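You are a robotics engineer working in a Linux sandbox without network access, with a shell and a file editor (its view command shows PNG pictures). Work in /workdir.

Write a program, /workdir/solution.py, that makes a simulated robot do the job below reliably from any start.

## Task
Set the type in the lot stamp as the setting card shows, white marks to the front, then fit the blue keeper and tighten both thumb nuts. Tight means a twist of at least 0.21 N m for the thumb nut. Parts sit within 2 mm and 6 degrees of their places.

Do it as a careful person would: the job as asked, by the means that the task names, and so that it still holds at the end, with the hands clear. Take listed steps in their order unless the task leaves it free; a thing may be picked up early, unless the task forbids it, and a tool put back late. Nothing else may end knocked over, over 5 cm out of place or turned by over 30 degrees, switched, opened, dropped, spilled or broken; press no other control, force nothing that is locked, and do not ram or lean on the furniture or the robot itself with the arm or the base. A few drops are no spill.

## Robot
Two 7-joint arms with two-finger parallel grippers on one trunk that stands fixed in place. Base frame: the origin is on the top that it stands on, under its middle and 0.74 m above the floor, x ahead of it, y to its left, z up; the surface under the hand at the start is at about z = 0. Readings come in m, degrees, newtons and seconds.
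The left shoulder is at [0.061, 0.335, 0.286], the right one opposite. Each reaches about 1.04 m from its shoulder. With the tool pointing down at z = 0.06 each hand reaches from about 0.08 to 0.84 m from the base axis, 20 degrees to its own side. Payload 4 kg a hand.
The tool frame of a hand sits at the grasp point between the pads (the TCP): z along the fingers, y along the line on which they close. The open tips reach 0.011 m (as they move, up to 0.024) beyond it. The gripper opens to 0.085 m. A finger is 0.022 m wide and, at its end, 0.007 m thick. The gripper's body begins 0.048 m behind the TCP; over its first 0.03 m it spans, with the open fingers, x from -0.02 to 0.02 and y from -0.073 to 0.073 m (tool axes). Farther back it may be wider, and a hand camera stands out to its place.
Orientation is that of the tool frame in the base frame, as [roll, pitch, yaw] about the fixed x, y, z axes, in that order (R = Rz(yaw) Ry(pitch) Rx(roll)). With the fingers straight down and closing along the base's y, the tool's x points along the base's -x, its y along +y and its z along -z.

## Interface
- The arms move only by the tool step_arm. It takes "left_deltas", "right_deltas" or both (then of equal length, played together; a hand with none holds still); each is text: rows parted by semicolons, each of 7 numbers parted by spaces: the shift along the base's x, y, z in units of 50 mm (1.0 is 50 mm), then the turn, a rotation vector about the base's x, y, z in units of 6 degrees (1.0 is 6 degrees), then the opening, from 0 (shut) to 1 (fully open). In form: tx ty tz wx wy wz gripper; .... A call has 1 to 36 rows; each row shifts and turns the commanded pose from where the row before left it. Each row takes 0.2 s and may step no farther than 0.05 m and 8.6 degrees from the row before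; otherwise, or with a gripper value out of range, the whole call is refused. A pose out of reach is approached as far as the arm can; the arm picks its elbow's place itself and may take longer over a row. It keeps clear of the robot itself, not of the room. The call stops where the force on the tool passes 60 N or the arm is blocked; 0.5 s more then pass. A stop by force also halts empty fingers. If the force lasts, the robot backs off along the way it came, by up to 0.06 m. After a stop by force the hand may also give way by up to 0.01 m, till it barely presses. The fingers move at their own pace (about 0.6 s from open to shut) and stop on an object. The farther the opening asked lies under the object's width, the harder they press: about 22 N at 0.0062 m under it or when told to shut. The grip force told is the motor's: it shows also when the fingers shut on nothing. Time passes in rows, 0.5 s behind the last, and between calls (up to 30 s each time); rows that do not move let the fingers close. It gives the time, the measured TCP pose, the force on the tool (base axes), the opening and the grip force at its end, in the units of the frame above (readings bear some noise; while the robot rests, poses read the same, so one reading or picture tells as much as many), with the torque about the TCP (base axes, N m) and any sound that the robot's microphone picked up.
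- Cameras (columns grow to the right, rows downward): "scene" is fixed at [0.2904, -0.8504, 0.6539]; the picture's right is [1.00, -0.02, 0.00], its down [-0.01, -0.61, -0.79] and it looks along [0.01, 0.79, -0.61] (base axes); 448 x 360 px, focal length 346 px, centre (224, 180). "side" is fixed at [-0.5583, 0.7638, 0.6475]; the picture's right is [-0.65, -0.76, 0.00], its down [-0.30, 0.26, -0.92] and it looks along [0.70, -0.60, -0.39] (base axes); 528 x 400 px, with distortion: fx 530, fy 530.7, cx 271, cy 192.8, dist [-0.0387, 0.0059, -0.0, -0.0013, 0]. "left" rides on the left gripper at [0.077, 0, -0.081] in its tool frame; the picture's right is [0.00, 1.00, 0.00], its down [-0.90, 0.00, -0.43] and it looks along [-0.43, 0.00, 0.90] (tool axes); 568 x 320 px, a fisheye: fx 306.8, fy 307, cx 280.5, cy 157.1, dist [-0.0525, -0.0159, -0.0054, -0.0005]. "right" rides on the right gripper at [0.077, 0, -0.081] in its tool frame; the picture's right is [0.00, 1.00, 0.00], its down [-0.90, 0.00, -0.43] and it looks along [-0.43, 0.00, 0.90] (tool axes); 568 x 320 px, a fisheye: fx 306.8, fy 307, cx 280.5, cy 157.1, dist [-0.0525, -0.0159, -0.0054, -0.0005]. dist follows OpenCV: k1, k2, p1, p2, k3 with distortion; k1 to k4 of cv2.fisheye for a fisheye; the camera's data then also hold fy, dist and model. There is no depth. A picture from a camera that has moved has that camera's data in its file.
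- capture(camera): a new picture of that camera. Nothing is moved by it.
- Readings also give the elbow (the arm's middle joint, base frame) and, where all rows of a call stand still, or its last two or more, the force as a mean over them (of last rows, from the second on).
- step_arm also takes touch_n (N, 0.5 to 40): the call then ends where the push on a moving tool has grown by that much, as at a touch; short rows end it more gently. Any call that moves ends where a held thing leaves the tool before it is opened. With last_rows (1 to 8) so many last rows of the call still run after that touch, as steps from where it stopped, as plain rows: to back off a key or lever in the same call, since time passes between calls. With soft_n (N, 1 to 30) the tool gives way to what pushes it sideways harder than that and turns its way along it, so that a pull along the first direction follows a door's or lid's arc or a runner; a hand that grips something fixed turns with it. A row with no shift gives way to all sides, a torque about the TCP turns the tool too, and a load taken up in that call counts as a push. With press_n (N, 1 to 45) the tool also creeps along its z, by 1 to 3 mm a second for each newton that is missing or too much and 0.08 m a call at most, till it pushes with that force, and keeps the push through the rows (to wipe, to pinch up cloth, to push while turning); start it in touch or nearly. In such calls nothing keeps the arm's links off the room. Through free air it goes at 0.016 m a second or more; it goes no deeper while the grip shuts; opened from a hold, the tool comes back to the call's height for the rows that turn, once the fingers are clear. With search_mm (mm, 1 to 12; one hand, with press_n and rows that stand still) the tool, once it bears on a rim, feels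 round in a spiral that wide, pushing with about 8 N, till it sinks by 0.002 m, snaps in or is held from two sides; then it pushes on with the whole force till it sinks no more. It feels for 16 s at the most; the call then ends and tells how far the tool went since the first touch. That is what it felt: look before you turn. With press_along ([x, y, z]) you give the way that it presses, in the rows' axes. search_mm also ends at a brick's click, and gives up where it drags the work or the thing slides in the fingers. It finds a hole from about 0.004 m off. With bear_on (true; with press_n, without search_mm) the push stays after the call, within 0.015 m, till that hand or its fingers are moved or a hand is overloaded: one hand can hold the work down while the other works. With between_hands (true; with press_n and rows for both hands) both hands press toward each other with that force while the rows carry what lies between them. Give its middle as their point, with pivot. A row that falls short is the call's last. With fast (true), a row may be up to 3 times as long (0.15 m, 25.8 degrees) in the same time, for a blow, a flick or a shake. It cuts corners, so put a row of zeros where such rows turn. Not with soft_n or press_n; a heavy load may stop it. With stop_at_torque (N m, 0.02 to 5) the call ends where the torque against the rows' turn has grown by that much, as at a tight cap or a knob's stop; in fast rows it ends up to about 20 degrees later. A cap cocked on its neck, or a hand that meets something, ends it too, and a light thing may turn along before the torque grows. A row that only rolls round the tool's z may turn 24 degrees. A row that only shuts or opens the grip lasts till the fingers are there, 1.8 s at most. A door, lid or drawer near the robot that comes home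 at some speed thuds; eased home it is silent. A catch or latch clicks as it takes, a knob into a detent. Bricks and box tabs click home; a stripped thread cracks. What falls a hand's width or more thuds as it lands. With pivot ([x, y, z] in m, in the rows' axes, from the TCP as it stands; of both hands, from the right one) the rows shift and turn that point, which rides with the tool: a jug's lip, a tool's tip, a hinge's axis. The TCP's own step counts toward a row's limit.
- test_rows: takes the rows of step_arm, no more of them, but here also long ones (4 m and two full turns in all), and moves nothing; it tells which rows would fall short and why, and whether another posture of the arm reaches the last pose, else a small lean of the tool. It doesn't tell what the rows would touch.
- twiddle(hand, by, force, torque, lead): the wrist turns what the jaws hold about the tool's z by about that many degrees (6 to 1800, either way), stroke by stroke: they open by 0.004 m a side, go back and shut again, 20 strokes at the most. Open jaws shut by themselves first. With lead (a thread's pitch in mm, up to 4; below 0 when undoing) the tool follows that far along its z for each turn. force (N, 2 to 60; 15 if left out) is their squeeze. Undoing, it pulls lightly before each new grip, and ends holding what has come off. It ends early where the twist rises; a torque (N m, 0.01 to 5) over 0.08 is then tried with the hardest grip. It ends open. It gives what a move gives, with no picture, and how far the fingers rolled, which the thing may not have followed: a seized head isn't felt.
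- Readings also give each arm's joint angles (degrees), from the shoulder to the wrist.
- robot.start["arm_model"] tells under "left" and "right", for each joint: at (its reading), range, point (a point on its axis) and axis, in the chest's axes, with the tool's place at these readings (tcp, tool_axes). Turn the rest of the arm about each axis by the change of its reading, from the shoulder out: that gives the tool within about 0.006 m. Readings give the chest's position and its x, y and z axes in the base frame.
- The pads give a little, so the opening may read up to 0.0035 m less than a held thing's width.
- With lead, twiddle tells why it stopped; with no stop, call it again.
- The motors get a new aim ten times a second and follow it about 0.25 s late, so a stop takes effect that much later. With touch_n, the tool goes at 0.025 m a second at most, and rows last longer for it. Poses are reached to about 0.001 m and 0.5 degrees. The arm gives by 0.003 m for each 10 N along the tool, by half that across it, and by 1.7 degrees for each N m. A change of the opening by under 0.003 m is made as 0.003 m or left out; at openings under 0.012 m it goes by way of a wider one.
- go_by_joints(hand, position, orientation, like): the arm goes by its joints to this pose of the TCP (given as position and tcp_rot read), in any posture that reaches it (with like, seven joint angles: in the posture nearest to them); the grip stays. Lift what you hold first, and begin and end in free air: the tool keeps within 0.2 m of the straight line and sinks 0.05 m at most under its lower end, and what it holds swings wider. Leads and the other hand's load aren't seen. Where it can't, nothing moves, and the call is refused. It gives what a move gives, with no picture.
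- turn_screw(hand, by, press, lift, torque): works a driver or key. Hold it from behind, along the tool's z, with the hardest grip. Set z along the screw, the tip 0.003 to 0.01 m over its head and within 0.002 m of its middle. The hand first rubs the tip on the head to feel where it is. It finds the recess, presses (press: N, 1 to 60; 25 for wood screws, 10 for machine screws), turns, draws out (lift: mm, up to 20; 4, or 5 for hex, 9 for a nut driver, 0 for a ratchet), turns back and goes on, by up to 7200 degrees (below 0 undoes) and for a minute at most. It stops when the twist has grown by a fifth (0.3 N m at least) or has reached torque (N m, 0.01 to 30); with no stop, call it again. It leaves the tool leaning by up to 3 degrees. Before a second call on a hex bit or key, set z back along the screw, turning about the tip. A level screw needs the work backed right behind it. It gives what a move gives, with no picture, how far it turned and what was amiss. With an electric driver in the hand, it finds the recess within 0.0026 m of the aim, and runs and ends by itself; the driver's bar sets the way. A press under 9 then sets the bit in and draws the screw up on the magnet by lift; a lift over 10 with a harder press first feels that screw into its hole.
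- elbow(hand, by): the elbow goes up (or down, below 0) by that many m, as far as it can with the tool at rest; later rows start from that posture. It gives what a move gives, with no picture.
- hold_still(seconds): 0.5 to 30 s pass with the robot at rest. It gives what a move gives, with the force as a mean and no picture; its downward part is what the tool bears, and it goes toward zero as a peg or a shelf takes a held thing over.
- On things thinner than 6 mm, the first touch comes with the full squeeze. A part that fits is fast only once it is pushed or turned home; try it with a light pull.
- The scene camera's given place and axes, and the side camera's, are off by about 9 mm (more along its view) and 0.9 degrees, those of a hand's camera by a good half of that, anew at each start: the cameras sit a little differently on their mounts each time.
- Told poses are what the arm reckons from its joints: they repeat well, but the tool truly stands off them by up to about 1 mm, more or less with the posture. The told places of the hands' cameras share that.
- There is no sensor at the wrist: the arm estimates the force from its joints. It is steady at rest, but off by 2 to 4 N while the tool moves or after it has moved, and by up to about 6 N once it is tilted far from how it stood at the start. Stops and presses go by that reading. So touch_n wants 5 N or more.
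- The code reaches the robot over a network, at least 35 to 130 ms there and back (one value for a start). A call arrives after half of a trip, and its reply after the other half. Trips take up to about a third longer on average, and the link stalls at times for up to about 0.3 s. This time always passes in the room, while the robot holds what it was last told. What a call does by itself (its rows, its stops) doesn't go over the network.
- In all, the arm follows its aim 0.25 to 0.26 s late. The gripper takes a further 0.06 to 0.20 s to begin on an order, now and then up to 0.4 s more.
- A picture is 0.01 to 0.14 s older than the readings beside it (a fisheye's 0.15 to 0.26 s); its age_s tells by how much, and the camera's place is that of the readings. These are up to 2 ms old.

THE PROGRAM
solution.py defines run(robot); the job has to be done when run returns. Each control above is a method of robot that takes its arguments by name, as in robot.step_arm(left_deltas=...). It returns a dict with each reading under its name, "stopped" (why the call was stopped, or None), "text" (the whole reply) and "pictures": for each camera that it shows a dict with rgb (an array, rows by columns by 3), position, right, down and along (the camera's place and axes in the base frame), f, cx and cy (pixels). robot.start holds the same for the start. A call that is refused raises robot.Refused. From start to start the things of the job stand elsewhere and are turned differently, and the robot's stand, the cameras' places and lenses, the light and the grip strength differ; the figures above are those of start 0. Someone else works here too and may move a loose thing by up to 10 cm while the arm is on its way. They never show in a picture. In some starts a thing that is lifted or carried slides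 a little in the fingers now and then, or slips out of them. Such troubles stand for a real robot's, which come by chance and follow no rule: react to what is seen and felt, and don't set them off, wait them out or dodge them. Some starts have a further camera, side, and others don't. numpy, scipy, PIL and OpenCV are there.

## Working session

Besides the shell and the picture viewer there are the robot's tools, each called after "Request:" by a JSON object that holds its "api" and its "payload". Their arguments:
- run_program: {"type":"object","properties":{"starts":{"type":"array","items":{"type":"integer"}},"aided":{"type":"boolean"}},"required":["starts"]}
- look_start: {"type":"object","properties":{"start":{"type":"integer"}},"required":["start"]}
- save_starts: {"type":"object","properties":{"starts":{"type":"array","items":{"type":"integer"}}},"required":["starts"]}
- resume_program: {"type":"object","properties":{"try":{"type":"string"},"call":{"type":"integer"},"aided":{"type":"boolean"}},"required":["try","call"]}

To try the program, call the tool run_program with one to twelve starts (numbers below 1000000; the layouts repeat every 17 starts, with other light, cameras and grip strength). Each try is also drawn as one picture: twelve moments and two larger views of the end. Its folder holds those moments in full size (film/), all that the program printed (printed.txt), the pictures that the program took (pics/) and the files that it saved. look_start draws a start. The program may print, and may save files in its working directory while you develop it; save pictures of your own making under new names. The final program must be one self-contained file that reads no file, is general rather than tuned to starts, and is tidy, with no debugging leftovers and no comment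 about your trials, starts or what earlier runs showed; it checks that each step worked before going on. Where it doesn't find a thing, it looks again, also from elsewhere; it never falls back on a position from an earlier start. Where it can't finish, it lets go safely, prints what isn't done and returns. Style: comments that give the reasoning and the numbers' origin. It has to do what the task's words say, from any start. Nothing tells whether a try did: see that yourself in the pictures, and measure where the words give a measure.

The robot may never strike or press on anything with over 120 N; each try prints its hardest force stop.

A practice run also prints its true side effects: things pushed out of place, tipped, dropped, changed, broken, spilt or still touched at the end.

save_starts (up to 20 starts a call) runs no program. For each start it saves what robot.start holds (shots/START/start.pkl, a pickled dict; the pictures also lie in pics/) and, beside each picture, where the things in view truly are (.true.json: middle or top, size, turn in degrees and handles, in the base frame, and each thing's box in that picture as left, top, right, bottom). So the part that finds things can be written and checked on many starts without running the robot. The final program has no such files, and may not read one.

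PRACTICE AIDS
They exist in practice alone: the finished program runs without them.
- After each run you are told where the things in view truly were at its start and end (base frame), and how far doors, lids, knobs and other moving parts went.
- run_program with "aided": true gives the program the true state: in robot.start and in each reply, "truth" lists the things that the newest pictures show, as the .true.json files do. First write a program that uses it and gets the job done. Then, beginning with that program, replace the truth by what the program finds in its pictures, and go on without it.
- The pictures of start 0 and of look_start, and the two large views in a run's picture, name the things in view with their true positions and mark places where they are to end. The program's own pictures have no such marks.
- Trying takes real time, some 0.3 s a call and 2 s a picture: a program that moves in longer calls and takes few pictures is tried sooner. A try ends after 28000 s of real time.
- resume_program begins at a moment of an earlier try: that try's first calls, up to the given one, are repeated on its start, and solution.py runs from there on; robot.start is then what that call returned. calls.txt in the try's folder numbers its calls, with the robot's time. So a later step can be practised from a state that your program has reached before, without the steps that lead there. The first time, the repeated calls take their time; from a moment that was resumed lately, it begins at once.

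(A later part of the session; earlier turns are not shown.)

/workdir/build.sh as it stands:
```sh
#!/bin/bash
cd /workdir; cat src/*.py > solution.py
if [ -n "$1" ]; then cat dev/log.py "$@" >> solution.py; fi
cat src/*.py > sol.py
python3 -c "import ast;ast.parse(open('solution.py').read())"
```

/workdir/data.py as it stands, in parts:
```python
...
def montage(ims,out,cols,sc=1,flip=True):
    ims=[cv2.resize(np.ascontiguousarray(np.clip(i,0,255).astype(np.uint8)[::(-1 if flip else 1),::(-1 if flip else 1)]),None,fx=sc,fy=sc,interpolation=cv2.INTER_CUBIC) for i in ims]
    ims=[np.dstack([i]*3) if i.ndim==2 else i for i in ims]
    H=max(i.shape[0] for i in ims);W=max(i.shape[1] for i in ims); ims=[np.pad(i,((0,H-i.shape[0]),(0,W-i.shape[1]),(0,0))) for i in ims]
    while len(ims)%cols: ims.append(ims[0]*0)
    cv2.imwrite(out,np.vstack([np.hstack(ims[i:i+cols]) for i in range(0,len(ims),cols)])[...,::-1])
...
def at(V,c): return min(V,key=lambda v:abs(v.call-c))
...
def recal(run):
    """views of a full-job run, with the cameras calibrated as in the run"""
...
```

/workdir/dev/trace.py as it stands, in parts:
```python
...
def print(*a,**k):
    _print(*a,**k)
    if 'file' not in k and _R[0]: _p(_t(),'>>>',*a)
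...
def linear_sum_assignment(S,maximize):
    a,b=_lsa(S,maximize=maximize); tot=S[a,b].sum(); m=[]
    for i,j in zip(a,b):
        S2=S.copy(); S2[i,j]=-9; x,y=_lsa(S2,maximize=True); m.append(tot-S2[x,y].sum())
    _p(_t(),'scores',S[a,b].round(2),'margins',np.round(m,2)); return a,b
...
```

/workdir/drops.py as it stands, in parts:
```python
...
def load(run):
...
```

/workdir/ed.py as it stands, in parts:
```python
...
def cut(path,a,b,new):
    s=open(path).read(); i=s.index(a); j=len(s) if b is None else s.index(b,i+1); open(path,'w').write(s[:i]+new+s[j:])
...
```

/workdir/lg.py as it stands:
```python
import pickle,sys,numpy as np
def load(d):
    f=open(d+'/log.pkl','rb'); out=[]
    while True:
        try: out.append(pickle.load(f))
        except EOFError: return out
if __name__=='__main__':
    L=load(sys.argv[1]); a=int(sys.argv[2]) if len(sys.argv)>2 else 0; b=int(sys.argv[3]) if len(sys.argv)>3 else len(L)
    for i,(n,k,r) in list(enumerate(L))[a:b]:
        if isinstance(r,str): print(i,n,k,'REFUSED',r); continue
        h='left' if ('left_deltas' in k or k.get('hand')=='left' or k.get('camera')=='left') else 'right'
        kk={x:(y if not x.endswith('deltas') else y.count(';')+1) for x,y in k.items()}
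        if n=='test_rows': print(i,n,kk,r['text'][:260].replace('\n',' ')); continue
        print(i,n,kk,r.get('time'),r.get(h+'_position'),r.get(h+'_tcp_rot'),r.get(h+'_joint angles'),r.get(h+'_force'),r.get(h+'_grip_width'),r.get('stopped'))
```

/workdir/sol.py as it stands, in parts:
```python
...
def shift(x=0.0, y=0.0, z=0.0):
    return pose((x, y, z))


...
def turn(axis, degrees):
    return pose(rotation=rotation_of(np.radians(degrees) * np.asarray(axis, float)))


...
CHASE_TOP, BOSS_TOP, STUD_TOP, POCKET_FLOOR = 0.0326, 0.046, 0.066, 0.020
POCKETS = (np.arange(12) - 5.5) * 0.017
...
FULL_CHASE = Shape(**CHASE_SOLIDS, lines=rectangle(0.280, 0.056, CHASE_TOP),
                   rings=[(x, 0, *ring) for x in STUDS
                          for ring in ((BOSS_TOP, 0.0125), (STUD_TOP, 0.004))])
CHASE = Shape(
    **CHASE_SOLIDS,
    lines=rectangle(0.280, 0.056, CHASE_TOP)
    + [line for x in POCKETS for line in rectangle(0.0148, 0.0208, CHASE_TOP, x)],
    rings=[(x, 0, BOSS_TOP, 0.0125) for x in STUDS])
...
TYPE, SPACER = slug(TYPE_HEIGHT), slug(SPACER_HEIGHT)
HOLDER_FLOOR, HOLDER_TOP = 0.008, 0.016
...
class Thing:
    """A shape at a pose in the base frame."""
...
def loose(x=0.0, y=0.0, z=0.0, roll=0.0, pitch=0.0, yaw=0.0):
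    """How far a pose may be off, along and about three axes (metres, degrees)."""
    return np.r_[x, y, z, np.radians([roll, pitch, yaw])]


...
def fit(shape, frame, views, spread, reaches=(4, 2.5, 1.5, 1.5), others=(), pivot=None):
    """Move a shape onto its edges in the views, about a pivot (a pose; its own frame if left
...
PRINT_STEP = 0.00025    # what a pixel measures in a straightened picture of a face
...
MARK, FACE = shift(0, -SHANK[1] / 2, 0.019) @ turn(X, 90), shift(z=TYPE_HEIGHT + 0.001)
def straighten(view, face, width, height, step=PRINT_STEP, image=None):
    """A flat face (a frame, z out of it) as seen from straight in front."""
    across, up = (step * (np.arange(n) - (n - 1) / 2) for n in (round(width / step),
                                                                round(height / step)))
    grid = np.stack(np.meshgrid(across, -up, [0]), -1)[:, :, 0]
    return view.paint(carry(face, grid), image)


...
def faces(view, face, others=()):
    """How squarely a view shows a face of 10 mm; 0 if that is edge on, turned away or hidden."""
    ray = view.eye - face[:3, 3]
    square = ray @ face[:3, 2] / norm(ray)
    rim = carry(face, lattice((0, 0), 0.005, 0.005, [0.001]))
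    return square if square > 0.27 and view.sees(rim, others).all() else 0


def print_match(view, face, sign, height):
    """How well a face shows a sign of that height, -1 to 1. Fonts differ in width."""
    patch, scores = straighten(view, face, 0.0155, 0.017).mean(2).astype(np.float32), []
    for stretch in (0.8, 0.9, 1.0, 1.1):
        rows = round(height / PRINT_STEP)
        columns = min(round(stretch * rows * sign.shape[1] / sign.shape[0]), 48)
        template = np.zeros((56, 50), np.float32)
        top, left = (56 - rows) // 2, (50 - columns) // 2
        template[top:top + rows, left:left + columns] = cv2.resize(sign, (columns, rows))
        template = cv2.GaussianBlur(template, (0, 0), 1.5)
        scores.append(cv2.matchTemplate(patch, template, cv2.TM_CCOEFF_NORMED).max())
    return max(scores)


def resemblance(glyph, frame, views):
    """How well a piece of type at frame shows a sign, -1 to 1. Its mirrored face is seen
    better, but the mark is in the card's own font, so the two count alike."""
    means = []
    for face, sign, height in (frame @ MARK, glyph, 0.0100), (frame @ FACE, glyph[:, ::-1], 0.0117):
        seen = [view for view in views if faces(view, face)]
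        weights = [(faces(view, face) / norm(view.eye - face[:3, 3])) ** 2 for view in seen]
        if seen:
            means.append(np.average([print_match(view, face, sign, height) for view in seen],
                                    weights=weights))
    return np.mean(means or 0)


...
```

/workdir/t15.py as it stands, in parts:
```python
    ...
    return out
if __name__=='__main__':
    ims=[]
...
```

View /workdir/runs/036_start0/film.png

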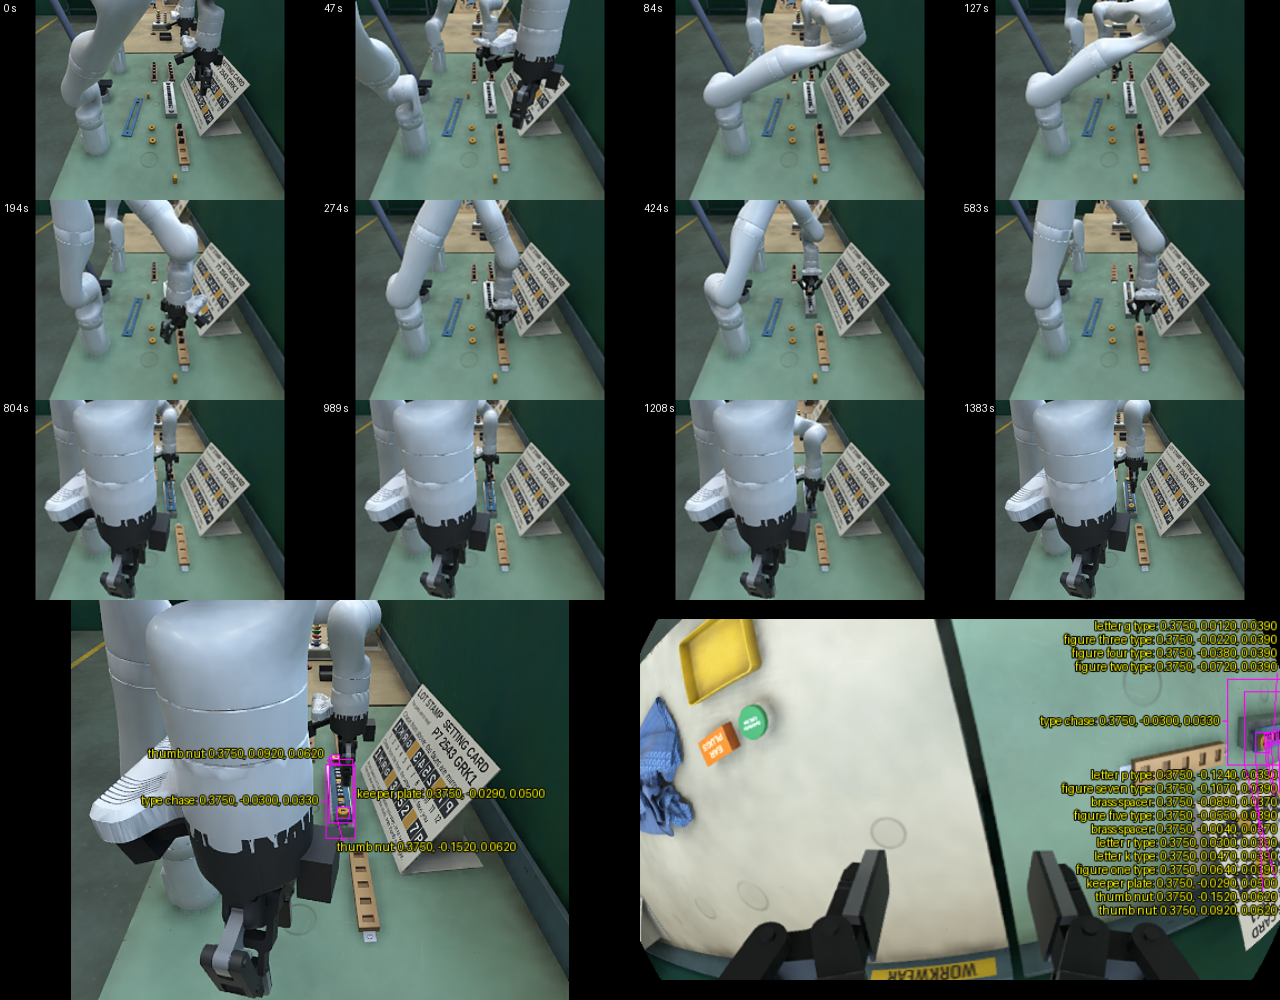

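```bash
cd /workdir && cat data.py; cat t23.py | head -60; echo ----; cat t25.py | head -40
```

```text
import lg,lay,numpy as np,cv2
from sol import *
class R: 
    class Refused(Exception): pass
def views(d):
    L=lg.load(d); r=R(); r.start=L[0][2]; room=Room(r); out=[]; arms={a.name:a for a in room.arms}; T={}
    for i,(n,k,rep) in enumerate(L):
        if n=='tag':
            if k['tag']: out[-1].tag=k['tag']
            continue
        if isinstance(rep,str): continue
        if n=='capture':
            a=arms[k['camera']]; v=View(rep['pictures'][a.name],a,a.opening); v.tag='first'; v.truth=rep.get('truth'); v.call=i; out.append(v)
        elif n!='test_rows': room.readings.update(rep)
    return room,out
def montage(ims,out,cols,sc=1,flip=True):
    ims=[cv2.resize(np.ascontiguousarray(np.clip(i,0,255).astype(np.uint8)[::(-1 if flip else 1),::(-1 if flip else 1)]),None,fx=sc,fy=sc,interpolation=cv2.INTER_CUBIC) for i in ims]
    ims=[np.dstack([i]*3) if i.ndim==2 else i for i in ims]
    H=max(i.shape[0] for i in ims);W=max(i.shape[1] for i in ims); ims=[np.pad(i,((0,H-i.shape[0]),(0,W-i.shape[1]),(0,0))) for i in ims]
    while len(ims)%cols: ims.append(ims[0]*0)
    cv2.imwrite(out,np.vstack([np.hstack(ims[i:i+cols]) for i in range(0,len(ims),cols)])[...,::-1])
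def draw(v,things,sc=3,col=(255,0,255),img=None):
    im=cv2.resize(v.rgb,None,fx=sc,fy=sc,interpolation=cv2.INTER_CUBIC) if img is None else img
    for t in things:
        P=carry(t.frame,t.shape.points); P=P[~t.hides(v.eye,P,-.0001)]
        for p in v.project(P): cv2.circle(im,tuple(int(x) for x in np.round((p+.5)*sc-.5)),1,col,-1)
    return im
def crop(v,im,P,half,sc=3):
    c=np.round((v.project(np.array(P,float))+.5)*sc).astype(int); h=half*sc; im=np.pad(im,((h,h),(h,h),(0,0))); c=np.clip(c,0,[568*sc,320*sc])
    return im[c[1]:c[1]+2*h,c[0]:c[0]+2*h]
def calibrated(n,run='010',show=False):
    room,V=views(f'runs/{run}_start{n}'); T=lay.truths(n); C=lay.chase_of(T)
    a=[v for v in V if v.tag=='cal'][0].arm; W=[v for v in V if v.arm is a and v.tag in('cal','survey')]
    F,sup=calibrate(a,C,W); a.mount_doubt=.002
    if show: print(n,a.name,len(W),'sup %.2f'%sup,'chase',(inverse(C)@F)[:3,3].round(4)*1000,round(heading(inverse(C)@F),2),'mount',(a.mount_error[:3,3]*1000).round(1),np.degrees(difference(np.eye(4),a.mount_error)[1]).round(2))
    room.chase=Thing(CHASE,F); return room,V,T,F
def cal(run):
    """views of a full-job run with the cameras calibrated on the true chase"""
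    room,V=views('runs/'+run); n=int(run.split('start')[1])%17; T=lay.truths(n); C=lay.chase_of(T); F=C
    for a in room.arms[::1 if n!=10 else -1]:
        P=carry(C,(0,0,.03)); W=[v for v in V if v.arm is a and v.opening>.08 and v.call<260 and v.sees(carry(C,[(x,0,.03) for x in(-.1,0,.1)])).sum()>=2 and norm(v.eye-P)<.48][:8]
        if len(W)>=3:
            F,sup=calibrate(a,C,W,[]); a.mount_doubt=.0012
            for v in V:
                if v.arm is a: v.clear=v.clear_pixels()
    room.chase=Thing(CHASE,F); return room,V,F
def at(V,c): return min(V,key=lambda v:abs(v.call-c))
import functools
@functools.cache
def recal(run):
    """views of a full-job run, with the cameras calibrated as in the run"""
    room,V=views('runs/'+run); n=int(run.split('start')[1])%17; C=lay.chase_of(lay.truths(n)); F=None
    for l in open(f'runs/{run}/trace.txt'):
        if ' calibrate ' not in l: continue
        c,name,k=int(l.split('#')[1].split()[0]),l.split()[3],int(l.split('n=')[1].split()[0])
        a=[x for x in room.arms if x.name==name][0]; W=[v for v in V if v.arm is a and v.call<=c+1][-k:]
        G,sup=calibrate(a,C,W); a.mount_doubt=.0012; F=G if F is None else F
    for v in V: v.clear=v.clear_pixels()
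    room.chase=Thing(CHASE,F); return room,V,F
import sys,pickle,sol; from data import *; from replay import Replay
class Done(Exception): pass
run=sys.argv[1]; P=[]; ti=sol.type_in
def type_in(room,h): r=ti(room,h); P.extend(r); return r
sol.type_in=type_in; G=[]; rc=sol.read_card
def read_card(room,c): r=rc(room,c); G.extend(r); return r
sol.read_card=read_card
def stop(*a): raise Done
sol.find_brass=stop
room=Room(Replay(run))
try: sol.survey(room)
except Done: pass
def name(p):
    x,y=carry(inverse(room.chase.frame),p.frame[:3,3])[:2]
    return 'KPR??'[round((x-.216)/.042)] if x>0 else ('12345' if y<-.03 else '7CFGJ')[round((x+.384)/.042)]
out={'glyphs':{c:g for c,g in zip('1KRG_3452_7P',G) if g is not None},'pieces':{}}
for p,W in P:
    out['pieces'][name(p)]=[(k,faces(v,p.frame@f),norm(v.eye-(p.frame@f)[:3,3]),straighten(v,p.frame@f,.0155,.017).mean(2).astype(np.float32)) for v in W for k,f in(('m',MARK),('f',FACE)) if faces(v,p.frame@f)]
pickle.dump(out,open(f'/tmp/gl_{run}.pkl','wb'))
----
import pickle,glob; from data import *
def sc(patch,sign,height,stretches,blur):
    best=-1
    for stretch in stretches:
        rows = round(height / PRINT_STEP); columns = min(round(stretch * rows * sign.shape[1] / sign.shape[0]), 48)
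        t = np.zeros((56, 50), np.float32); top, left = (56 - rows) // 2, (50 - columns) // 2
        t[top:top + rows, left:left + columns] = cv2.resize(sign, (columns, rows))
        best=max(best,cv2.matchTemplate(patch,cv2.GaussianBlur(t,(0,0),blur),cv2.TM_CCOEFF_NORMED).max())
    return best
for f in sorted(glob.glob('/tmp/gl_*')):
    D=pickle.load(open(f,'rb')); N=list(D['pieces']); G=list(D['glyphs']); S={}
    for k,h in (('m',.010),('f',.0117)):
        S[k]=np.array([[ (lambda L:np.average([sc(x[3],D['glyphs'][g][:,::(1 if k=='m' else -1)],h,(.8,.9,1,1.1),1.5) for x in L],weights=[(x[1]/x[2])**2 for x in L]) if L else np.nan)([x for x in D['pieces'][n] if x[0]==k]) for n in N] for g in G])
    S['b']=np.nanmean([S['m'],S['f']],0)
    for k in S:
        M=np.nan_to_num(S[k]); s=''
        for i,g in enumerate(G):
            j=N.index(g); o=[x for x in range(len(N)) if N[x] in 'JCF']; b=max(o,key=lambda x:M[i,x]); s+=' %s %.2f/%s%+.2f'%(g,M[i,j],N[b],M[i,j]-M[i,b]) if g in '1GPR3' else ''
        print(f[-11:-4],k,s)
```

```bash
cd /workdir && cat replay.py; cat ed.py; cat lg2.py; head -30 runs/036_start19/trace.txt
```

```text
import lg
class Replay:
    class Refused(Exception): pass
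    def __init__(s,run): s.L=lg.load('runs/'+run); s.start=s.L[0][2]; s.i=0
    def __getattr__(s,name):
        def f(**k):
            s.i+=1; n,_,r=s.L[s.i]; assert n==name,(s.i,n,name)
            if isinstance(r,str): raise s.Refused(r)
            return r
        return f
def sub(path,a,b,n=1):
    s=open(path).read(); assert s.count(a)>=1,(path,a); open(path,'w').write(s.replace(a,b) if n==0 else s.replace(a,b,n))
def cut(path,a,b,new):
    s=open(path).read(); i=s.index(a); j=len(s) if b is None else s.index(b,i+1); open(path,'w').write(s[:i]+new+s[j:])
G,V,A,R,S,P,J=['src/'+x+'.py' for x in('10_geometry','20_vision','30_arm','40_room','50_survey','60_grasp','70_job')]
import lg,sys,numpy as np
L=[x for x in lg.load('runs/'+sys.argv[1]) if not isinstance(x[2],str)]
for i,(n,k,r) in list(enumerate(L))[int(sys.argv[2]):int(sys.argv[3]) if len(sys.argv)>3 else None]:
    if n in('capture','test_rows','hold_still'): continue
    h='left' if ('left_deltas' in k or k.get('hand')=='left') else 'right'
    o={x:y for x,y in k.items() if not x.endswith('deltas') and x not in('hand','like','orientation')}
    if n=='step_arm':
        R=np.array([x.split() for x in k[h+'_deltas'].split(';')],float); o['n']=len(R); o['d']=(R[:,:3].sum(0)*50).round(1).tolist()
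    print(i,n[:7],o,r['time'],r[h+'_position'],r[h+'_tcp_rot'],r[h+'_force'],r[h+'_grip_width'],(r['stopped'] or '')[:90],[l for l in r['text'].split('\n') if not l.startswith(('left_','chest','right_','time','stop','right joints','left joints'))] or '')
   3.6 #5 find_chase (array([ 0.376, -0.032]), -90)
  10.7 #11 look_down [0.   0.12 0.  ]
  15.0 #15 look_down [-0.25 -0.08  0.  ]
  19.1 #19 look_down [ 0.  -0.2  0. ]
  23.5 #23 look_down [ 0.3  -0.08  0.  ]
  58.4 #43 calibrate left n=4 sup 0.98 [-2.6 -2.4  6.4]
  90.7 #62 calibrate right n=8 sup 0.96 [-2.5 -0.6  6.3]
 104.6 #67 find_keeper (-39.4 -209.0 0.0|173.7 0.0)
 133.7 #93 scores [0.87 0.92 0.74 0.92 0.92 0.89 0.89 0.9  0.93 0.91] margins [0.13 0.2  0.01 0.14 0.23 0.23 0.23 0.27 0.27 0.01]
 133.7 #93 sightings n=4 0.52(115 -95 12) 0.50(205 -45 12) 0.47(435 -35 12) 0.45(310 110 12) 0.15(280 100 40)
 147.7 #101 recognise NUT n=2 cov 0.93 sup 0.99 (117.5 -97.1 0.0|91.7 0.0)
 173.6 #112 recognise NUT n=2 cov 0.93 sup 0.92 (206.4 -45.7 0.0|94.0 0.0)
 192.7 #121 recognise SPACER n=2 cov 0.73 sup 0.88 (432.3 -34.8 0.0|174.6 0.0)
 205.9 #129 recognise SPACER n=2 cov 0.73 sup 0.84 (308.3 108.7 0.0|175.0 0.0)
 205.9 #129 survey 1KRG_3452_7P
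 205.9 #129 next_move == pocket 1 piece of type right 8/8 
 235.6 #135 call right go_by_joints  
 240.4 #139 confirm True (-383.4 -79.5 8.0|0.8 0.0) sup 0.71 like 0.79
 245.3 #143 confirm True (-382.9 -79.8 8.0|0.2 0.0) sup 0.88 like 0.69
 250.0 #146 lift hold (-0.1 -0.0 -41.1|0.0 -8.0 0.0) w 20.0
 255.8 #150 sight_load (-93.9 -0.2 84.4|0.3 0.1) hold (-0.6 -0.3 -41.2|-0.0 -8.0 0.0) sup  like 0.99
 255.8 #150 sight_seat sup 0.78 0.80 0.80 0.77 chase (374.3, -29.4, -89.96)
 258.6 #153 sight_load (-93.6 0.6 37.2|-0.2 0.4) hold (-0.6 -0.2 -41.2|-0.0 -8.0 -0.0) sup  like 0.97
 258.6 #153 sight_seat sup 0.39 0.71 0.67 0.30 chase (374.4, -29.7, -89.98)
 262.0 #154 insert (-93.0 -0.2 20.2|-0.1 0.4) F [-0.3, -1.3, 2.4]
 265.9 #158 confirm True (-93.3 0.1 20.0|0.0 0.0) sup 0.86 like 0.75
 265.9 #158 next_move == pocket 2 piece of type right 0/0 
 270.2 #162 confirm True (215.7 30.0 8.0|-0.4 0.0) sup 0.75 like 0.81
 275.1 #166 confirm True (215.9 30.1 8.0|0.5 0.0) sup 0.87 like 0.90
 279.5 #169 lift hold (-2.4 -0.0 -38.7|-0.0 0.2 -0.0) w 20.0
```

```bash
cd /workdir && ls /tmp/gl_* ; for r in 036_start19 036_start0 036_start21 036_start28; do python3 t23.py $r 2>&1 | tail -1 & if (( ++n % 2 == 0 )); then wait; fi; done; wait; cat > t26.py <<'E'
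import pickle,glob,sys; from data import *
ims=[]
for f in sys.argv[1:]:
    D=pickle.load(open(f'/tmp/gl_{f}.pkl','rb'))
    for n in 'RP':
        g=D['glyphs'][n]; row=[cv2.resize(g*255,(40,56))]+[x[3] for x in D['pieces'][n]]
        print(f,n,[(x[0],round(x[1],2),round(x[2],2)) for x in D['pieces'][n]],g.shape)
        row+=[row[0]*0]*(5-len(row)); ims+=row[:5]
montage(ims,'m.png',10,2,False)
E
python3 t26.py 036_start19 036_start0 036_start21 036_start28
```

```text
/tmp/gl_035_start1.pkl
/tmp/gl_035_start10.pkl
/tmp/gl_035_start16.pkl
/tmp/gl_035_start3.pkl
036_start19 R [('m', np.float64(0.46), np.float64(0.19)), ('f', np.float64(0.84), np.float64(0.17)), ('f', np.float64(0.99), np.float64(0.19))] (54, 46)
036_start19 P [('m', np.float64(0.45), np.float64(0.19)), ('f', np.float64(0.81), np.float64(0.18)), ('f', np.float64(0.97), np.float64(0.2))] (55, 46)
036_start0 R [('m', np.float64(0.48), np.float64(0.19)), ('f', np.float64(0.83), np.float64(0.18)), ('f', np.float64(0.99), np.float64(0.2))] (55, 47)
036_start0 P [('m', np.float64(0.46), np.float64(0.2)), ('f', np.float64(0.8), np.float64(0.19)), ('f', np.float64(0.97), np.float64(0.21))] (58, 49)
036_start21 R [('m', np.float64(0.48), np.float64(0.2)), ('f', np.float64(0.83), np.float64(0.19)), ('f', np.float64(0.99), np.float64(0.2))] (53, 46)
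036_start21 P [('m', np.float64(0.48), np.float64(0.2)), ('f', np.float64(0.81), np.float64(0.19)), ('f', np.float64(0.97), np.float64(0.21))] (58, 47)
036_start28 R [('m', np.float64(0.48), np.float64(0.19)), ('f', np.float64(0.82), np.float64(0.18)), ('f', np.float64(0.99), np.float64(0.2))] (53, 46)
036_start28 P [('m', np.float64(0.47), np.float64(0.2)), ('f', np.float64(0.8), np.float64(0.19)), ('f', np.float64(0.96), np.float64(0.2))] (57, 47)
```

View /workdir/m.png

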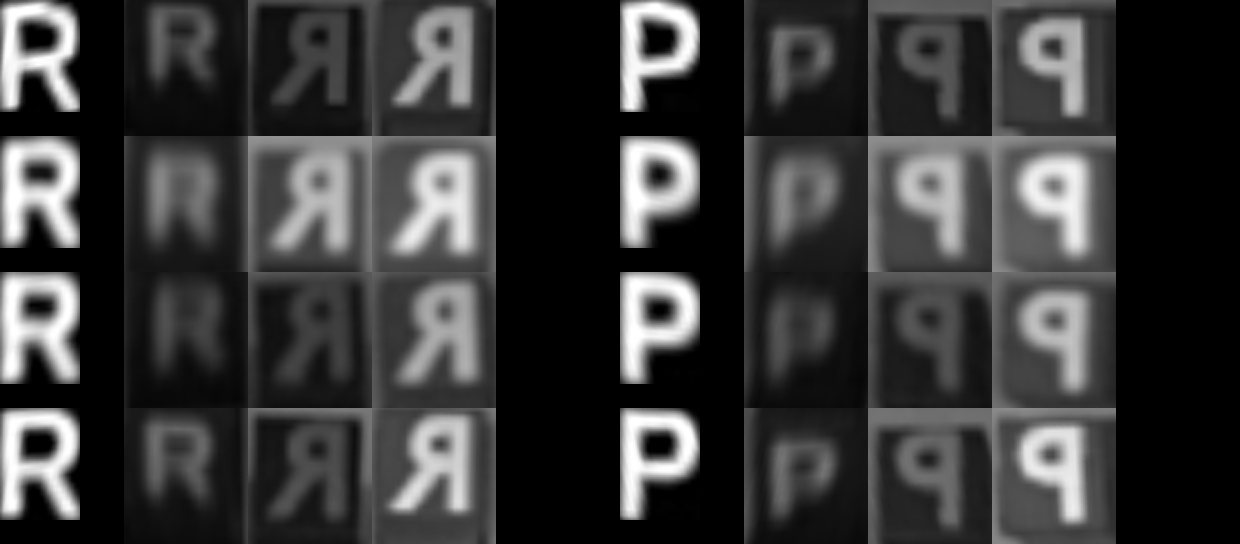

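```bash
cd /workdir && sed -i 's/straighten(v,p.frame@f,.0155,.017)/straighten(v,p.frame@f,.0235,.025)/' t23.py && rm /tmp/gl_*; n=0; for r in 036_start19 036_start0 036_start21 036_start28 035_start1 035_start10 035_start16 035_start3; do python3 t23.py $r 2>&1 | tail -1 & if (( ++n % 2 == 0 )); then wait; fi; done; wait; ls /tmp/gl_*
```

```text
AssertionError: (114, 'hold_still', 'step_arm')
/tmp/gl_035_start10.pkl
/tmp/gl_035_start16.pkl
/tmp/gl_035_start3.pkl
/tmp/gl_036_start0.pkl
/tmp/gl_036_start19.pkl
/tmp/gl_036_start21.pkl
/tmp/gl_036_start28.pkl
```

```bash
cd /workdir && cat > t27.py <<'E'
import pickle,glob; from data import *
def sc(patch,sign,height,stretches,blur,rng,pad,sizes=(1,)):
    best=-1
    for size in sizes:
      for stretch in stretches:
        rows = round(size*height / PRINT_STEP); columns = min(round(stretch * rows * sign.shape[1] / sign.shape[0]), 48)
        H,W=rows+2*pad[0],50
        t = np.zeros((H, W), np.float32); top, left = pad[0], (W - columns) // 2
        t[top:top + rows, left:left + columns] = cv2.resize(sign, (columns, rows))
        h,w=patch.shape; a=(h-H)//2-rng[0]; b=(w-W)//2-rng[1]
        best=max(best,cv2.matchTemplate(patch[a:h-a,b:w-b],cv2.GaussianBlur(t,(0,0),blur[0],sigmaY=blur[1]),cv2.TM_CCOEFF_NORMED).max())
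    return best
DS=[(f[8:-4],pickle.load(open(f,'rb'))) for f in sorted(glob.glob('/tmp/gl_*'))]
def mat(D,k,fn):
    N=list(D['pieces']); G=list(D['glyphs'])
    return np.array([[ (lambda L:np.average([fn(x,D['glyphs'][g][:,::(1 if k=='m' else -1)]) for x in L],weights=[(x[1]/x[2])**2 for x in L]) if L else np.nan)([x for x in D['pieces'][n] if x[0]==k]) for n in N] for g in G])
def margins(D,S):
    N=list(D['pieces']); G=list(D['glyphs']); S=np.nan_to_num(S); a=np.arange(len(G)); b=np.array([N.index(g) for g in G]); tot=S[a,b].sum(); m=[]
    for i,j in zip(a,b):
        S2=S.copy(); S2[i,j]=-9; x,y=linear_sum_assignment(S2,maximize=True); m.append(tot-S2[x,y].sum())
    return np.array(m),S[a,b],G
def report(name,Ms):
    out=[margins(D,S) for (_,D),S in zip(DS,Ms)]; m=np.array([o[0] for o in out]); s=np.array([o[1] for o in out])
    print('%-26s'%name,'min',' '.join('%s%.2f'%(g,x) for g,x in zip(out[0][2],m.min(0))),'| P',m[:,-1].round(2),'score min %.2f mean %.2f'%(s.min(),s.mean()))
if __name__=='__main__':
    ST=(.8,.9,1,1.1)
    for name,fn in {
     'm old':lambda x,g:sc(x[3],g,.010,ST,(1.5,1.5),(6,6),(8,)),
     'm wide':lambda x,g:sc(x[3],g,.010,ST,(1.5,1.5),(16,6),(8,)),
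     'm wide pad5':lambda x,g:sc(x[3],g,.010,ST,(1.5,1.5),(16,6),(5,)),
     'm wide aniso':lambda x,g:sc(x[3],g,.010,ST,(1.5,1.5/x[1]),(16,6),(8,)),
     'm wide aniso1':lambda x,g:sc(x[3],g,.010,ST,(1,1/x[1]),(16,6),(8,)),
     'm wide aniso1 sizes':lambda x,g:sc(x[3],g,.010,ST,(1,1/x[1]),(16,6),(8,),(.95,1,1.05)),
     'm wide aniso1 st':lambda x,g:sc(x[3],g,.010,(.9,1),(1,1/x[1]),(16,6),(8,)),
    }.items(): report(name,[mat(D,'m',fn) for _,D in DS])
    for name,fn in {
     'f old':lambda x,g:sc(x[3],g,.0117,ST,(1.5,1.5),(6,6),(4,)),
     'f pad2':lambda x,g:sc(x[3],g,.0117,ST,(1.5,1.5),(8,6),(2,)),
     'f narrow':lambda x,g:sc(x[3],g,.0117,(.7,.8,.9,1),(1.5,1.5),(8,6),(4,)),
     'f blur3':lambda x,g:sc(x[3],g,.0117,(.7,.8,.9,1),(3,3),(8,6),(4,)),
    }.items(): report(name,[mat(D,'f',fn) for _,D in DS])
E
python3 t27.py
```

```text
m old                      min 1-0.01 K0.00 R-0.12 G-0.03 3-0.07 40.07 5-0.07 2-0.04 70.01 P-0.10 | P [ 0.05  0.02  0.05  0.01 -0.1  -0.06  0.04] score min 0.66 mean 0.91
m wide                     min 1-0.01 K-0.01 R0.04 G0.04 3-0.07 40.08 5-0.07 2-0.04 70.01 P-0.06 | P [ 0.05  0.02  0.05  0.01  0.06 -0.06  0.04] score min 0.67 mean 0.91
m wide pad5                min 1-0.00 K-0.03 R0.02 G0.03 3-0.09 40.07 5-0.09 2-0.05 7-0.01 P-0.08 | P [ 0.05  0.01  0.05  0.01  0.06 -0.08  0.05] score min 0.66 mean 0.91
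m wide aniso               min 10.11 K0.01 R0.09 G0.08 30.01 40.12 50.01 20.07 70.09 P0.02 | P [0.07 0.05 0.08 0.02 0.07 0.04 0.07] score min 0.77 mean 0.94
m wide aniso1              min 10.09 K0.01 R0.09 G0.08 3-0.00 40.13 5-0.00 20.06 70.09 P0.02 | P [0.07 0.04 0.07 0.02 0.07 0.02 0.06] score min 0.73 mean 0.92
m wide aniso1 sizes        min 10.09 K0.01 R0.09 G0.08 30.02 40.12 50.02 20.06 70.09 P0.02 | P [0.07 0.05 0.06 0.02 0.07 0.03 0.05] score min 0.75 mean 0.92
m wide aniso1 st           min 10.08 K-0.00 R0.08 G0.08 30.01 40.14 50.01 20.05 70.10 P0.01 | P [0.07 0.04 0.07 0.01 0.07 0.03 0.06] score min 0.73 mean 0.92
f old                      min 1-0.03 K0.20 R0.10 G0.09 30.20 40.07 50.19 20.18 70.08 P0.07 | P [0.11 0.07 0.13 0.11 0.07 0.08 0.08] score min 0.79 mean 0.88
f pad2                     min 1-0.03 K0.19 R0.09 G0.09 30.20 40.07 50.19 20.19 70.12 P0.06 | P [0.1  0.06 0.11 0.09 0.07 0.08 0.08] score min 0.80 mean 0.90
f narrow                   min 1-0.03 K0.18 R0.07 G0.09 30.17 40.06 50.19 20.13 70.04 P0.05 | P [0.1  0.05 0.09 0.09 0.05 0.08 0.07] score min 0.79 mean 0.88
f blur3                    min 1-0.02 K0.16 R0.07 G0.12 30.13 40.07 50.20 20.09 70.03 P0.06 | P [0.11 0.06 0.08 0.08 0.06 0.07 0.07] score min 0.81 mean 0.90
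```

```bash
cd /workdir && cat > t28.py <<'E'
from t27 import *
ST=(.8,.9,1,1.1)
Mf=[mat(D,'f',lambda x,g:sc(x[3],g,.0117,ST,(1.5,1.5/x[1]),(12,6),(4,))) for _,D in DS]
report('f',Mf)
for name,fn in {
 'aniso1.5':lambda x,g:sc(x[3],g,.010,ST,(1.5,1.5/x[1]),(12,6),(8,)),
 'aniso2':lambda x,g:sc(x[3],g,.010,ST,(2,2/x[1]),(12,6),(8,)),
 'aniso2.5':lambda x,g:sc(x[3],g,.010,ST,(2.5,2.5/x[1]),(12,6),(8,)),
 'best of':lambda x,g:max(sc(x[3],g,.010,ST,(b,b/x[1]),(12,6),(8,)) for b in (1,2,3)),
 }.items():
    Mm=[mat(D,'m',fn) for _,D in DS]; report(name,Mm); report(' both',[np.nanmean([a,b],0) for a,b in zip(Mm,Mf)])
for (n,D),a,b in zip(DS,Mm,Mf):
    N=list(D['pieces']); G=list(D['glyphs'])
    for g in 'PG1':
        i=G.index(g); print(n,g,' '.join('%s %.2f/%.2f'%(q,a[i,N.index(q)],b[i,N.index(q)]) for q in {'P':'PFR','G':'GC','1':'1J'}[g]),end=' | ')
    print()
ims=[]
for n,D in DS:
    ims+=[cv2.resize(D['glyphs']['P']*255,(80,100))]
    for q in 'PFGC35K':
        L=[x[3] for x in D['pieces'][q] if x[0]=='m']; ims+=[cv2.normalize(L[0],None,0,255,cv2.NORM_MINMAX) if L else ims[0]*0]
montage(ims,'m.png',8,1.3,False)
E
python3 t28.py
```

```text
f                          min 1-0.03 K0.20 R0.10 G0.09 30.19 40.07 50.19 20.17 70.09 P0.06 | P [0.11 0.06 0.12 0.1  0.07 0.08 0.08] score min 0.79 mean 0.88
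aniso1.5                   min 10.11 K0.01 R0.09 G0.08 30.01 40.12 50.01 20.07 70.09 P0.02 | P [0.07 0.05 0.08 0.02 0.07 0.04 0.07] score min 0.77 mean 0.94
 both                      min 10.11 K0.12 R0.13 G0.10 30.17 40.20 50.15 20.17 70.16 P0.06 | P [0.1  0.07 0.1  0.06 0.08 0.06 0.09] score min 0.84 mean 0.91
aniso2                     min 10.11 K-0.00 R0.08 G0.08 3-0.00 40.10 5-0.00 20.06 70.08 P0.02 | P [0.07 0.05 0.08 0.02 0.07 0.04 0.07] score min 0.78 mean 0.95
 both                      min 10.11 K0.12 R0.13 G0.09 30.17 40.20 50.14 20.16 70.15 P0.06 | P [0.1  0.07 0.1  0.06 0.08 0.06 0.09] score min 0.85 mean 0.91
aniso2.5                   min 10.09 K-0.01 R0.06 G0.08 3-0.03 40.08 5-0.03 20.04 70.05 P0.01 | P [0.07 0.05 0.07 0.02 0.06 0.01 0.07] score min 0.77 mean 0.94
 both                      min 10.11 K0.11 R0.12 G0.09 30.16 40.20 50.12 20.15 70.15 P0.06 | P [0.1  0.07 0.1  0.06 0.08 0.06 0.09] score min 0.84 mean 0.91
best of                    min 10.09 K-0.01 R0.05 G0.08 3-0.02 40.09 5-0.02 20.03 70.06 P0.01 | P [0.07 0.05 0.08 0.01 0.07 0.02 0.07] score min 0.78 mean 0.95
 both                      min 10.11 K0.11 R0.12 G0.09 30.16 40.20 50.12 20.15 70.14 P0.06 | P [0.1  0.07 0.1  0.06 0.08 0.06 0.09] score min 0.85 mean 0.92
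035_start10 P P 0.97/0.90 F 0.89/0.77 R 0.90/0.73 | 035_start10 G G 0.96/0.89 C 0.88/0.78 | 035_start10 1 1 0.96/0.81 J 0.69/0.83 | 
035_start16 P P 0.96/0.91 F 0.91/0.83 R 0.94/0.72 | 035_start16 G G 0.96/0.92 C 0.85/0.76 | 035_start16 1 1 0.96/0.82 J 0.52/0.84 | 
035_start3 P P 0.98/0.92 F 0.90/0.79 R 0.91/0.74 | 035_start3 G G 0.96/0.87 C 0.88/0.70 | 035_start3 1 1 0.96/0.86 J 0.69/0.87 | 
036_start0 P P 0.96/0.94 F 0.95/0.83 R 0.93/0.78 | 036_start0 G G 0.95/0.88 C 0.82/0.66 | 036_start0 1 1 0.91/0.85 J 0.58/0.84 | 
036_start19 P P 0.97/0.88 F 0.90/0.79 R 0.92/0.70 | 036_start19 G G 0.95/0.92 C 0.85/0.73 | 036_start19 1 1 0.95/0.83 J 0.64/0.86 | 
036_start21 P P 0.97/0.89 F 0.93/0.81 R 0.93/0.71 | 036_start21 G G 0.97/0.86 C 0.85/0.69 | 036_start21 1 1 0.89/0.86 J 0.67/0.85 | 
036_start28 P P 0.98/0.92 F 0.91/0.81 R 0.91/0.71 | 036_start28 G G 0.98/0.91 C 0.87/0.73 | 036_start28 1 1 0.96/0.83 J 0.66/0.86 | 
```

View /workdir/m.png

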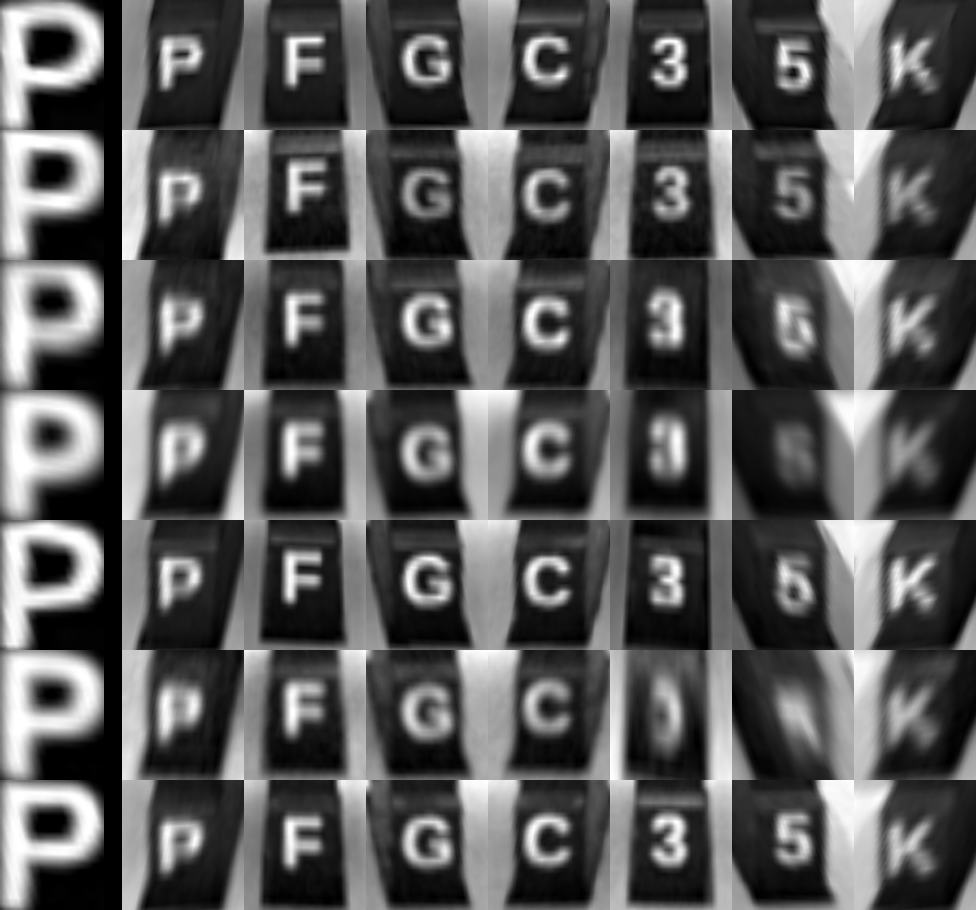

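```bash
cd /workdir && cat > e.py <<'E'
from ed import *
cut(V,'def print_match(','def resemblance(','''def print_match(view, face, sign, height):
    """How well a face shows a sign of that height, -1 to 1. Fonts differ in width, and a
    slanting view smears the sign along its height and may show it 3 mm too high or low."""
    patch, scores = straighten(view, face, 0.0155, 0.020).mean(2).astype(np.float32), []
    for stretch in (0.8, 0.9, 1.0, 1.1):
        rows = round(height / PRINT_STEP)
        columns = min(round(stretch * rows * sign.shape[1] / sign.shape[0]), 48)
        template = np.zeros((56, 50), np.float32)
        top, left = (56 - rows) // 2, (50 - columns) // 2
        template[top:top + rows, left:left + columns] = cv2.resize(sign, (columns, rows))
        template = cv2.GaussianBlur(template, (0, 0), 1.5, sigmaY=1.5 / faces(view, face))
        scores.append(cv2.matchTemplate(patch, template, cv2.TM_CCOEFF_NORMED).max())
    return max(scores)


''')
E
python3 e.py; ./build.sh; cat > t29.py <<'E'
from data import *
ims=[]
for run,c in (('036_start0',419),('036_start21',450),('036_start19',422)):
    room,V,F=recal(run); v=at(V,c); F,s=fit(FULL_CHASE,F,[v],loose(.003,.003,yaw=1.5),(3,2,1.5))
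    ims.append(cv2.resize(v.rgb[60:220,100:470][::-1,::-1],None,fx=3,fy=3,interpolation=cv2.INTER_CUBIC))
    print(run,[round(float(np.ptp(np.percentile(straighten(v,F@shift(x,0,POCKET_FLOOR)@MARK,.009,.01,image=v.light),(10,95)))),2) for x in POCKETS], faces(v,F@shift(0,0,POCKET_FLOOR)@MARK))
    recal.cache_clear()
montage(ims,'m.png',1,1,False)
E
python3 t29.py
```

```text
036_start0 [0.77, 0.65, 0.54, 0.47, 0.21, 0.85, 0.92, 0.73, 0.77, 0.17, 0.82, 0.55] 0.5602274717143323
036_start21 [0.91, 0.68, 0.52, 0.47, 0.12, 0.84, 1.01, 0.76, 0.85, 0.1, 0.93, 0.59] 0.564151953672817
036_start19 [1.06, 0.9, 0.84, 0.77, 0.2, 1.12, 1.25, 1.15, 1.12, 0.16, 1.08, 1.19] 0.545733515024366
```

View /workdir/m.png

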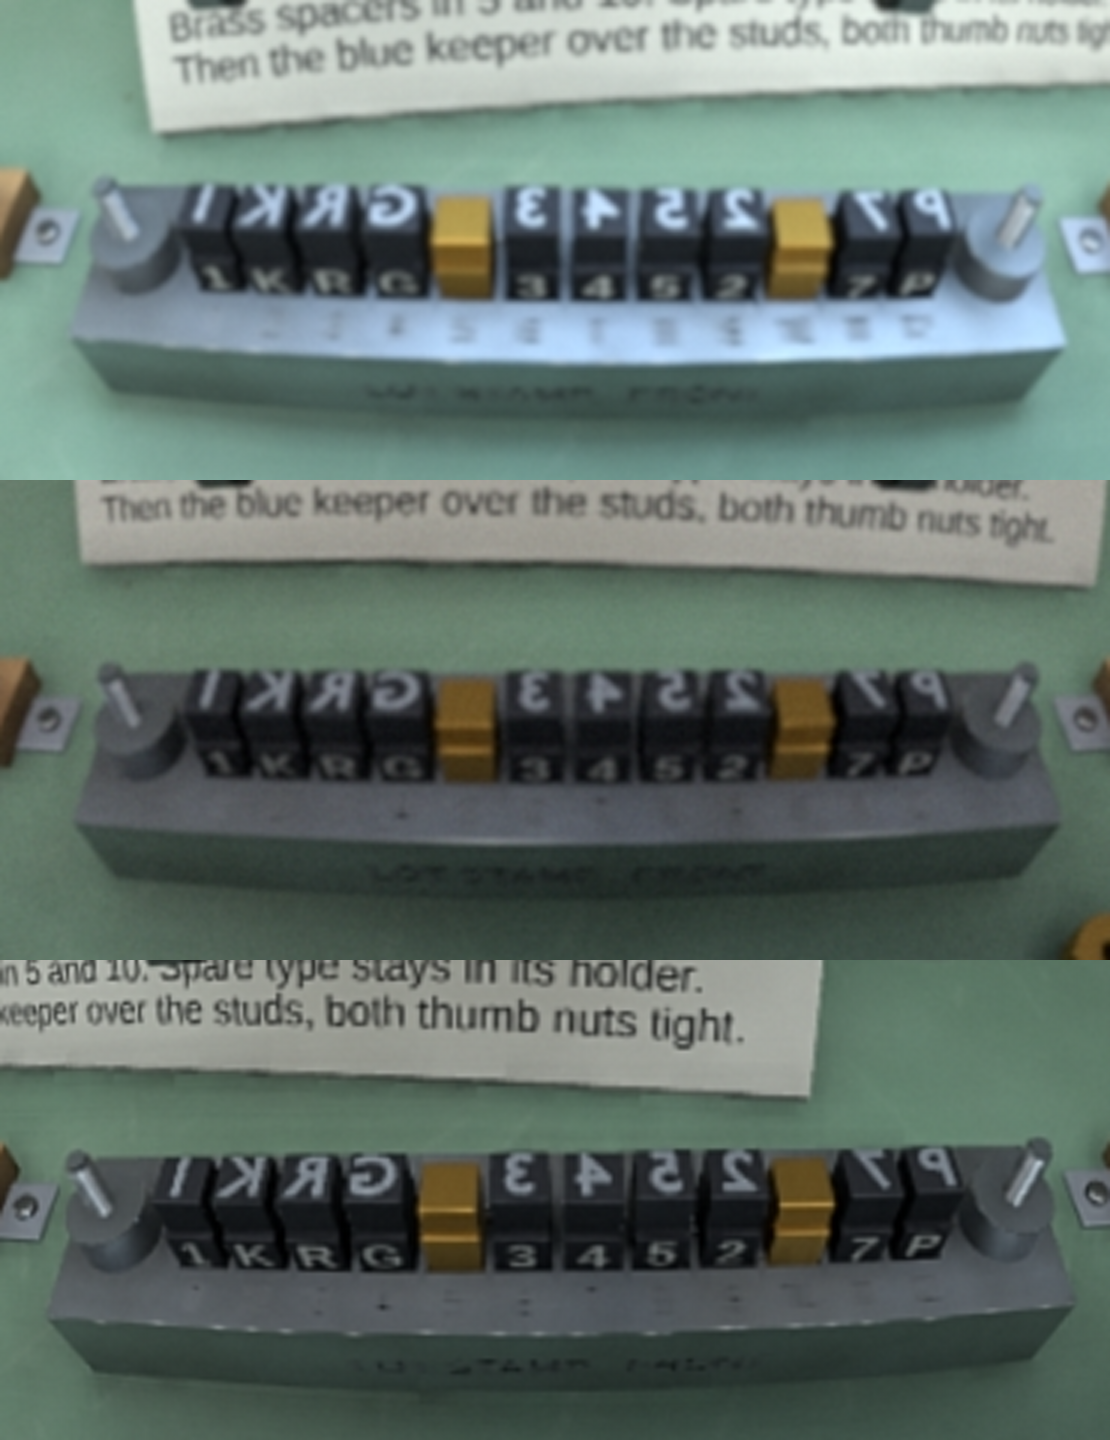

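```bash
cd /workdir && cat > t30.py <<'E'
import sys; from data import *
run=sys.argv[1]; room,V,F=recal(run)
T=open(f'runs/{run}/trace.txt').read().split('\n'); num=lambda l:int(l.split('#')[1].split()[0])
c0=[num(l) for l in T if 'find_keeper' in l][0]; c1=[num(l) for l in T if ' survey ' in l][0]; c2=[num(l) for l in T if 'check_row' in l][0]
c3=[num(l) for l in T if '== the keeper' in l][0]
seats=[(.216+.042*k,.03) for k in range(3)]+[(-.384+.042*k,y) for k in range(5) for y in(-.08,.03)]
out={'front':[],'plain':[]}
def add(v,frames,others):
    for f in frames:
        if norm(v.eye-f[:3,3])>.3: continue
        O=others+[Thing(TYPE,g) for g in frames if g is not f]
        g,s=fit(TYPE,f,[v],loose(.001,.001,yaw=1),others=O)
        for name,side in (('front',g@MARK),('plain',g@turn(Z,180)@MARK),('plain',g@turn(Z,90)@shift(y=.003)@MARK),('plain',g@turn(Z,-90)@shift(y=.003)@MARK)):
            q=faces(v,side,O)
            if q:
                a=straighten(v,side,.009,.010,image=v.light); b=straighten(v,side,.013,.013,image=v.light)
                out[name].append((np.ptp(np.percentile(a,(10,95))),np.percentile(a,95)-np.percentile(b,10),np.percentile(a,95)-np.percentile(b,20),q))
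for v in V:
    if c0<v.call<c1: add(v,[F@shift(x,y,HOLDER_FLOOR) for x,y in seats],[])
    if c2-3<v.call<c3+1: 
        G,s=fit(FULL_CHASE,F,[v],loose(.003,.003,yaw=1.5),(3,2,1.5)); add(v,[G@shift(x,0,POCKET_FLOOR) for i,x in enumerate(POCKETS) if i not in(4,9)],[Thing(CHASE,G)])
for k,a in out.items():
    a=np.array(a).reshape(-1,4)
    if len(a): print(run,k,len(a),*[np.percentile(a[:,i],(0,10,50,90,100)).round(2) for i in range(3)])
E
n=0; for r in 036_start19 036_start0 036_start21 036_start28 035_start10 035_start16; do python3 t30.py $r 2>&1 | tail -2 & if (( ++n % 2 == 0 )); then wait; fi; done; wait
```

```text
036_start0 front 55 [0.42 0.59 0.85 1.36 1.49] [0.64 0.94 1.14 1.43 1.66] [0.49 0.63 0.99 1.3  1.55]
036_start0 plain 15 [0.16 0.17 0.22 0.26 0.42] [0.18 0.19 0.26 0.29 0.47] [0.16 0.16 0.22 0.25 0.42]
036_start19 front 49 [0.61 0.76 1.13 1.44 1.73] [0.93 1.13 1.36 1.65 1.84] [0.78 0.95 1.21 1.53 1.75]
036_start19 plain 22 [0.17 0.18 0.25 0.42 1.7 ] [0.19 0.21 0.3  0.53 2.27] [0.16 0.17 0.24 0.41 1.64]
036_start28 front 41 [0.56 0.68 1.07 1.39 1.72] [0.96 1.03 1.24 1.58 1.85] [0.75 0.84 1.12 1.47 1.73]
036_start28 plain 14 [0.15 0.17 0.21 0.92 1.26] [0.16 0.19 0.25 1.18 1.69] [0.14 0.15 0.21 0.91 1.28]
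036_start21 front 62 [0.34 0.56 0.88 1.38 1.65] [0.62 0.9  1.19 1.52 1.81] [0.47 0.68 0.97 1.36 1.67]
036_start21 plain 31 [0.17 0.24 0.3  0.39 0.94] [0.19 0.25 0.34 0.42 1.32] [0.17 0.22 0.28 0.36 0.94]
035_start16 front 46 [0.55 0.67 1.02 1.34 1.57] [0.97 1.   1.28 1.54 1.74] [0.7  0.78 1.09 1.38 1.64]
035_start16 plain 20 [0.15 0.16 0.2  0.4  1.35] [0.18 0.2  0.24 0.48 1.75] [0.15 0.15 0.19 0.39 1.32]
035_start10 front 52 [0.69 0.82 1.11 1.48 1.81] [1.   1.09 1.4  1.67 1.89] [0.8  0.92 1.25 1.51 1.82]
035_start10 plain 21 [0.14 0.14 0.19 0.26 1.79] [0.15 0.16 0.23 0.29 2.2 ] [0.12 0.14 0.19 0.25 1.6 ]
```

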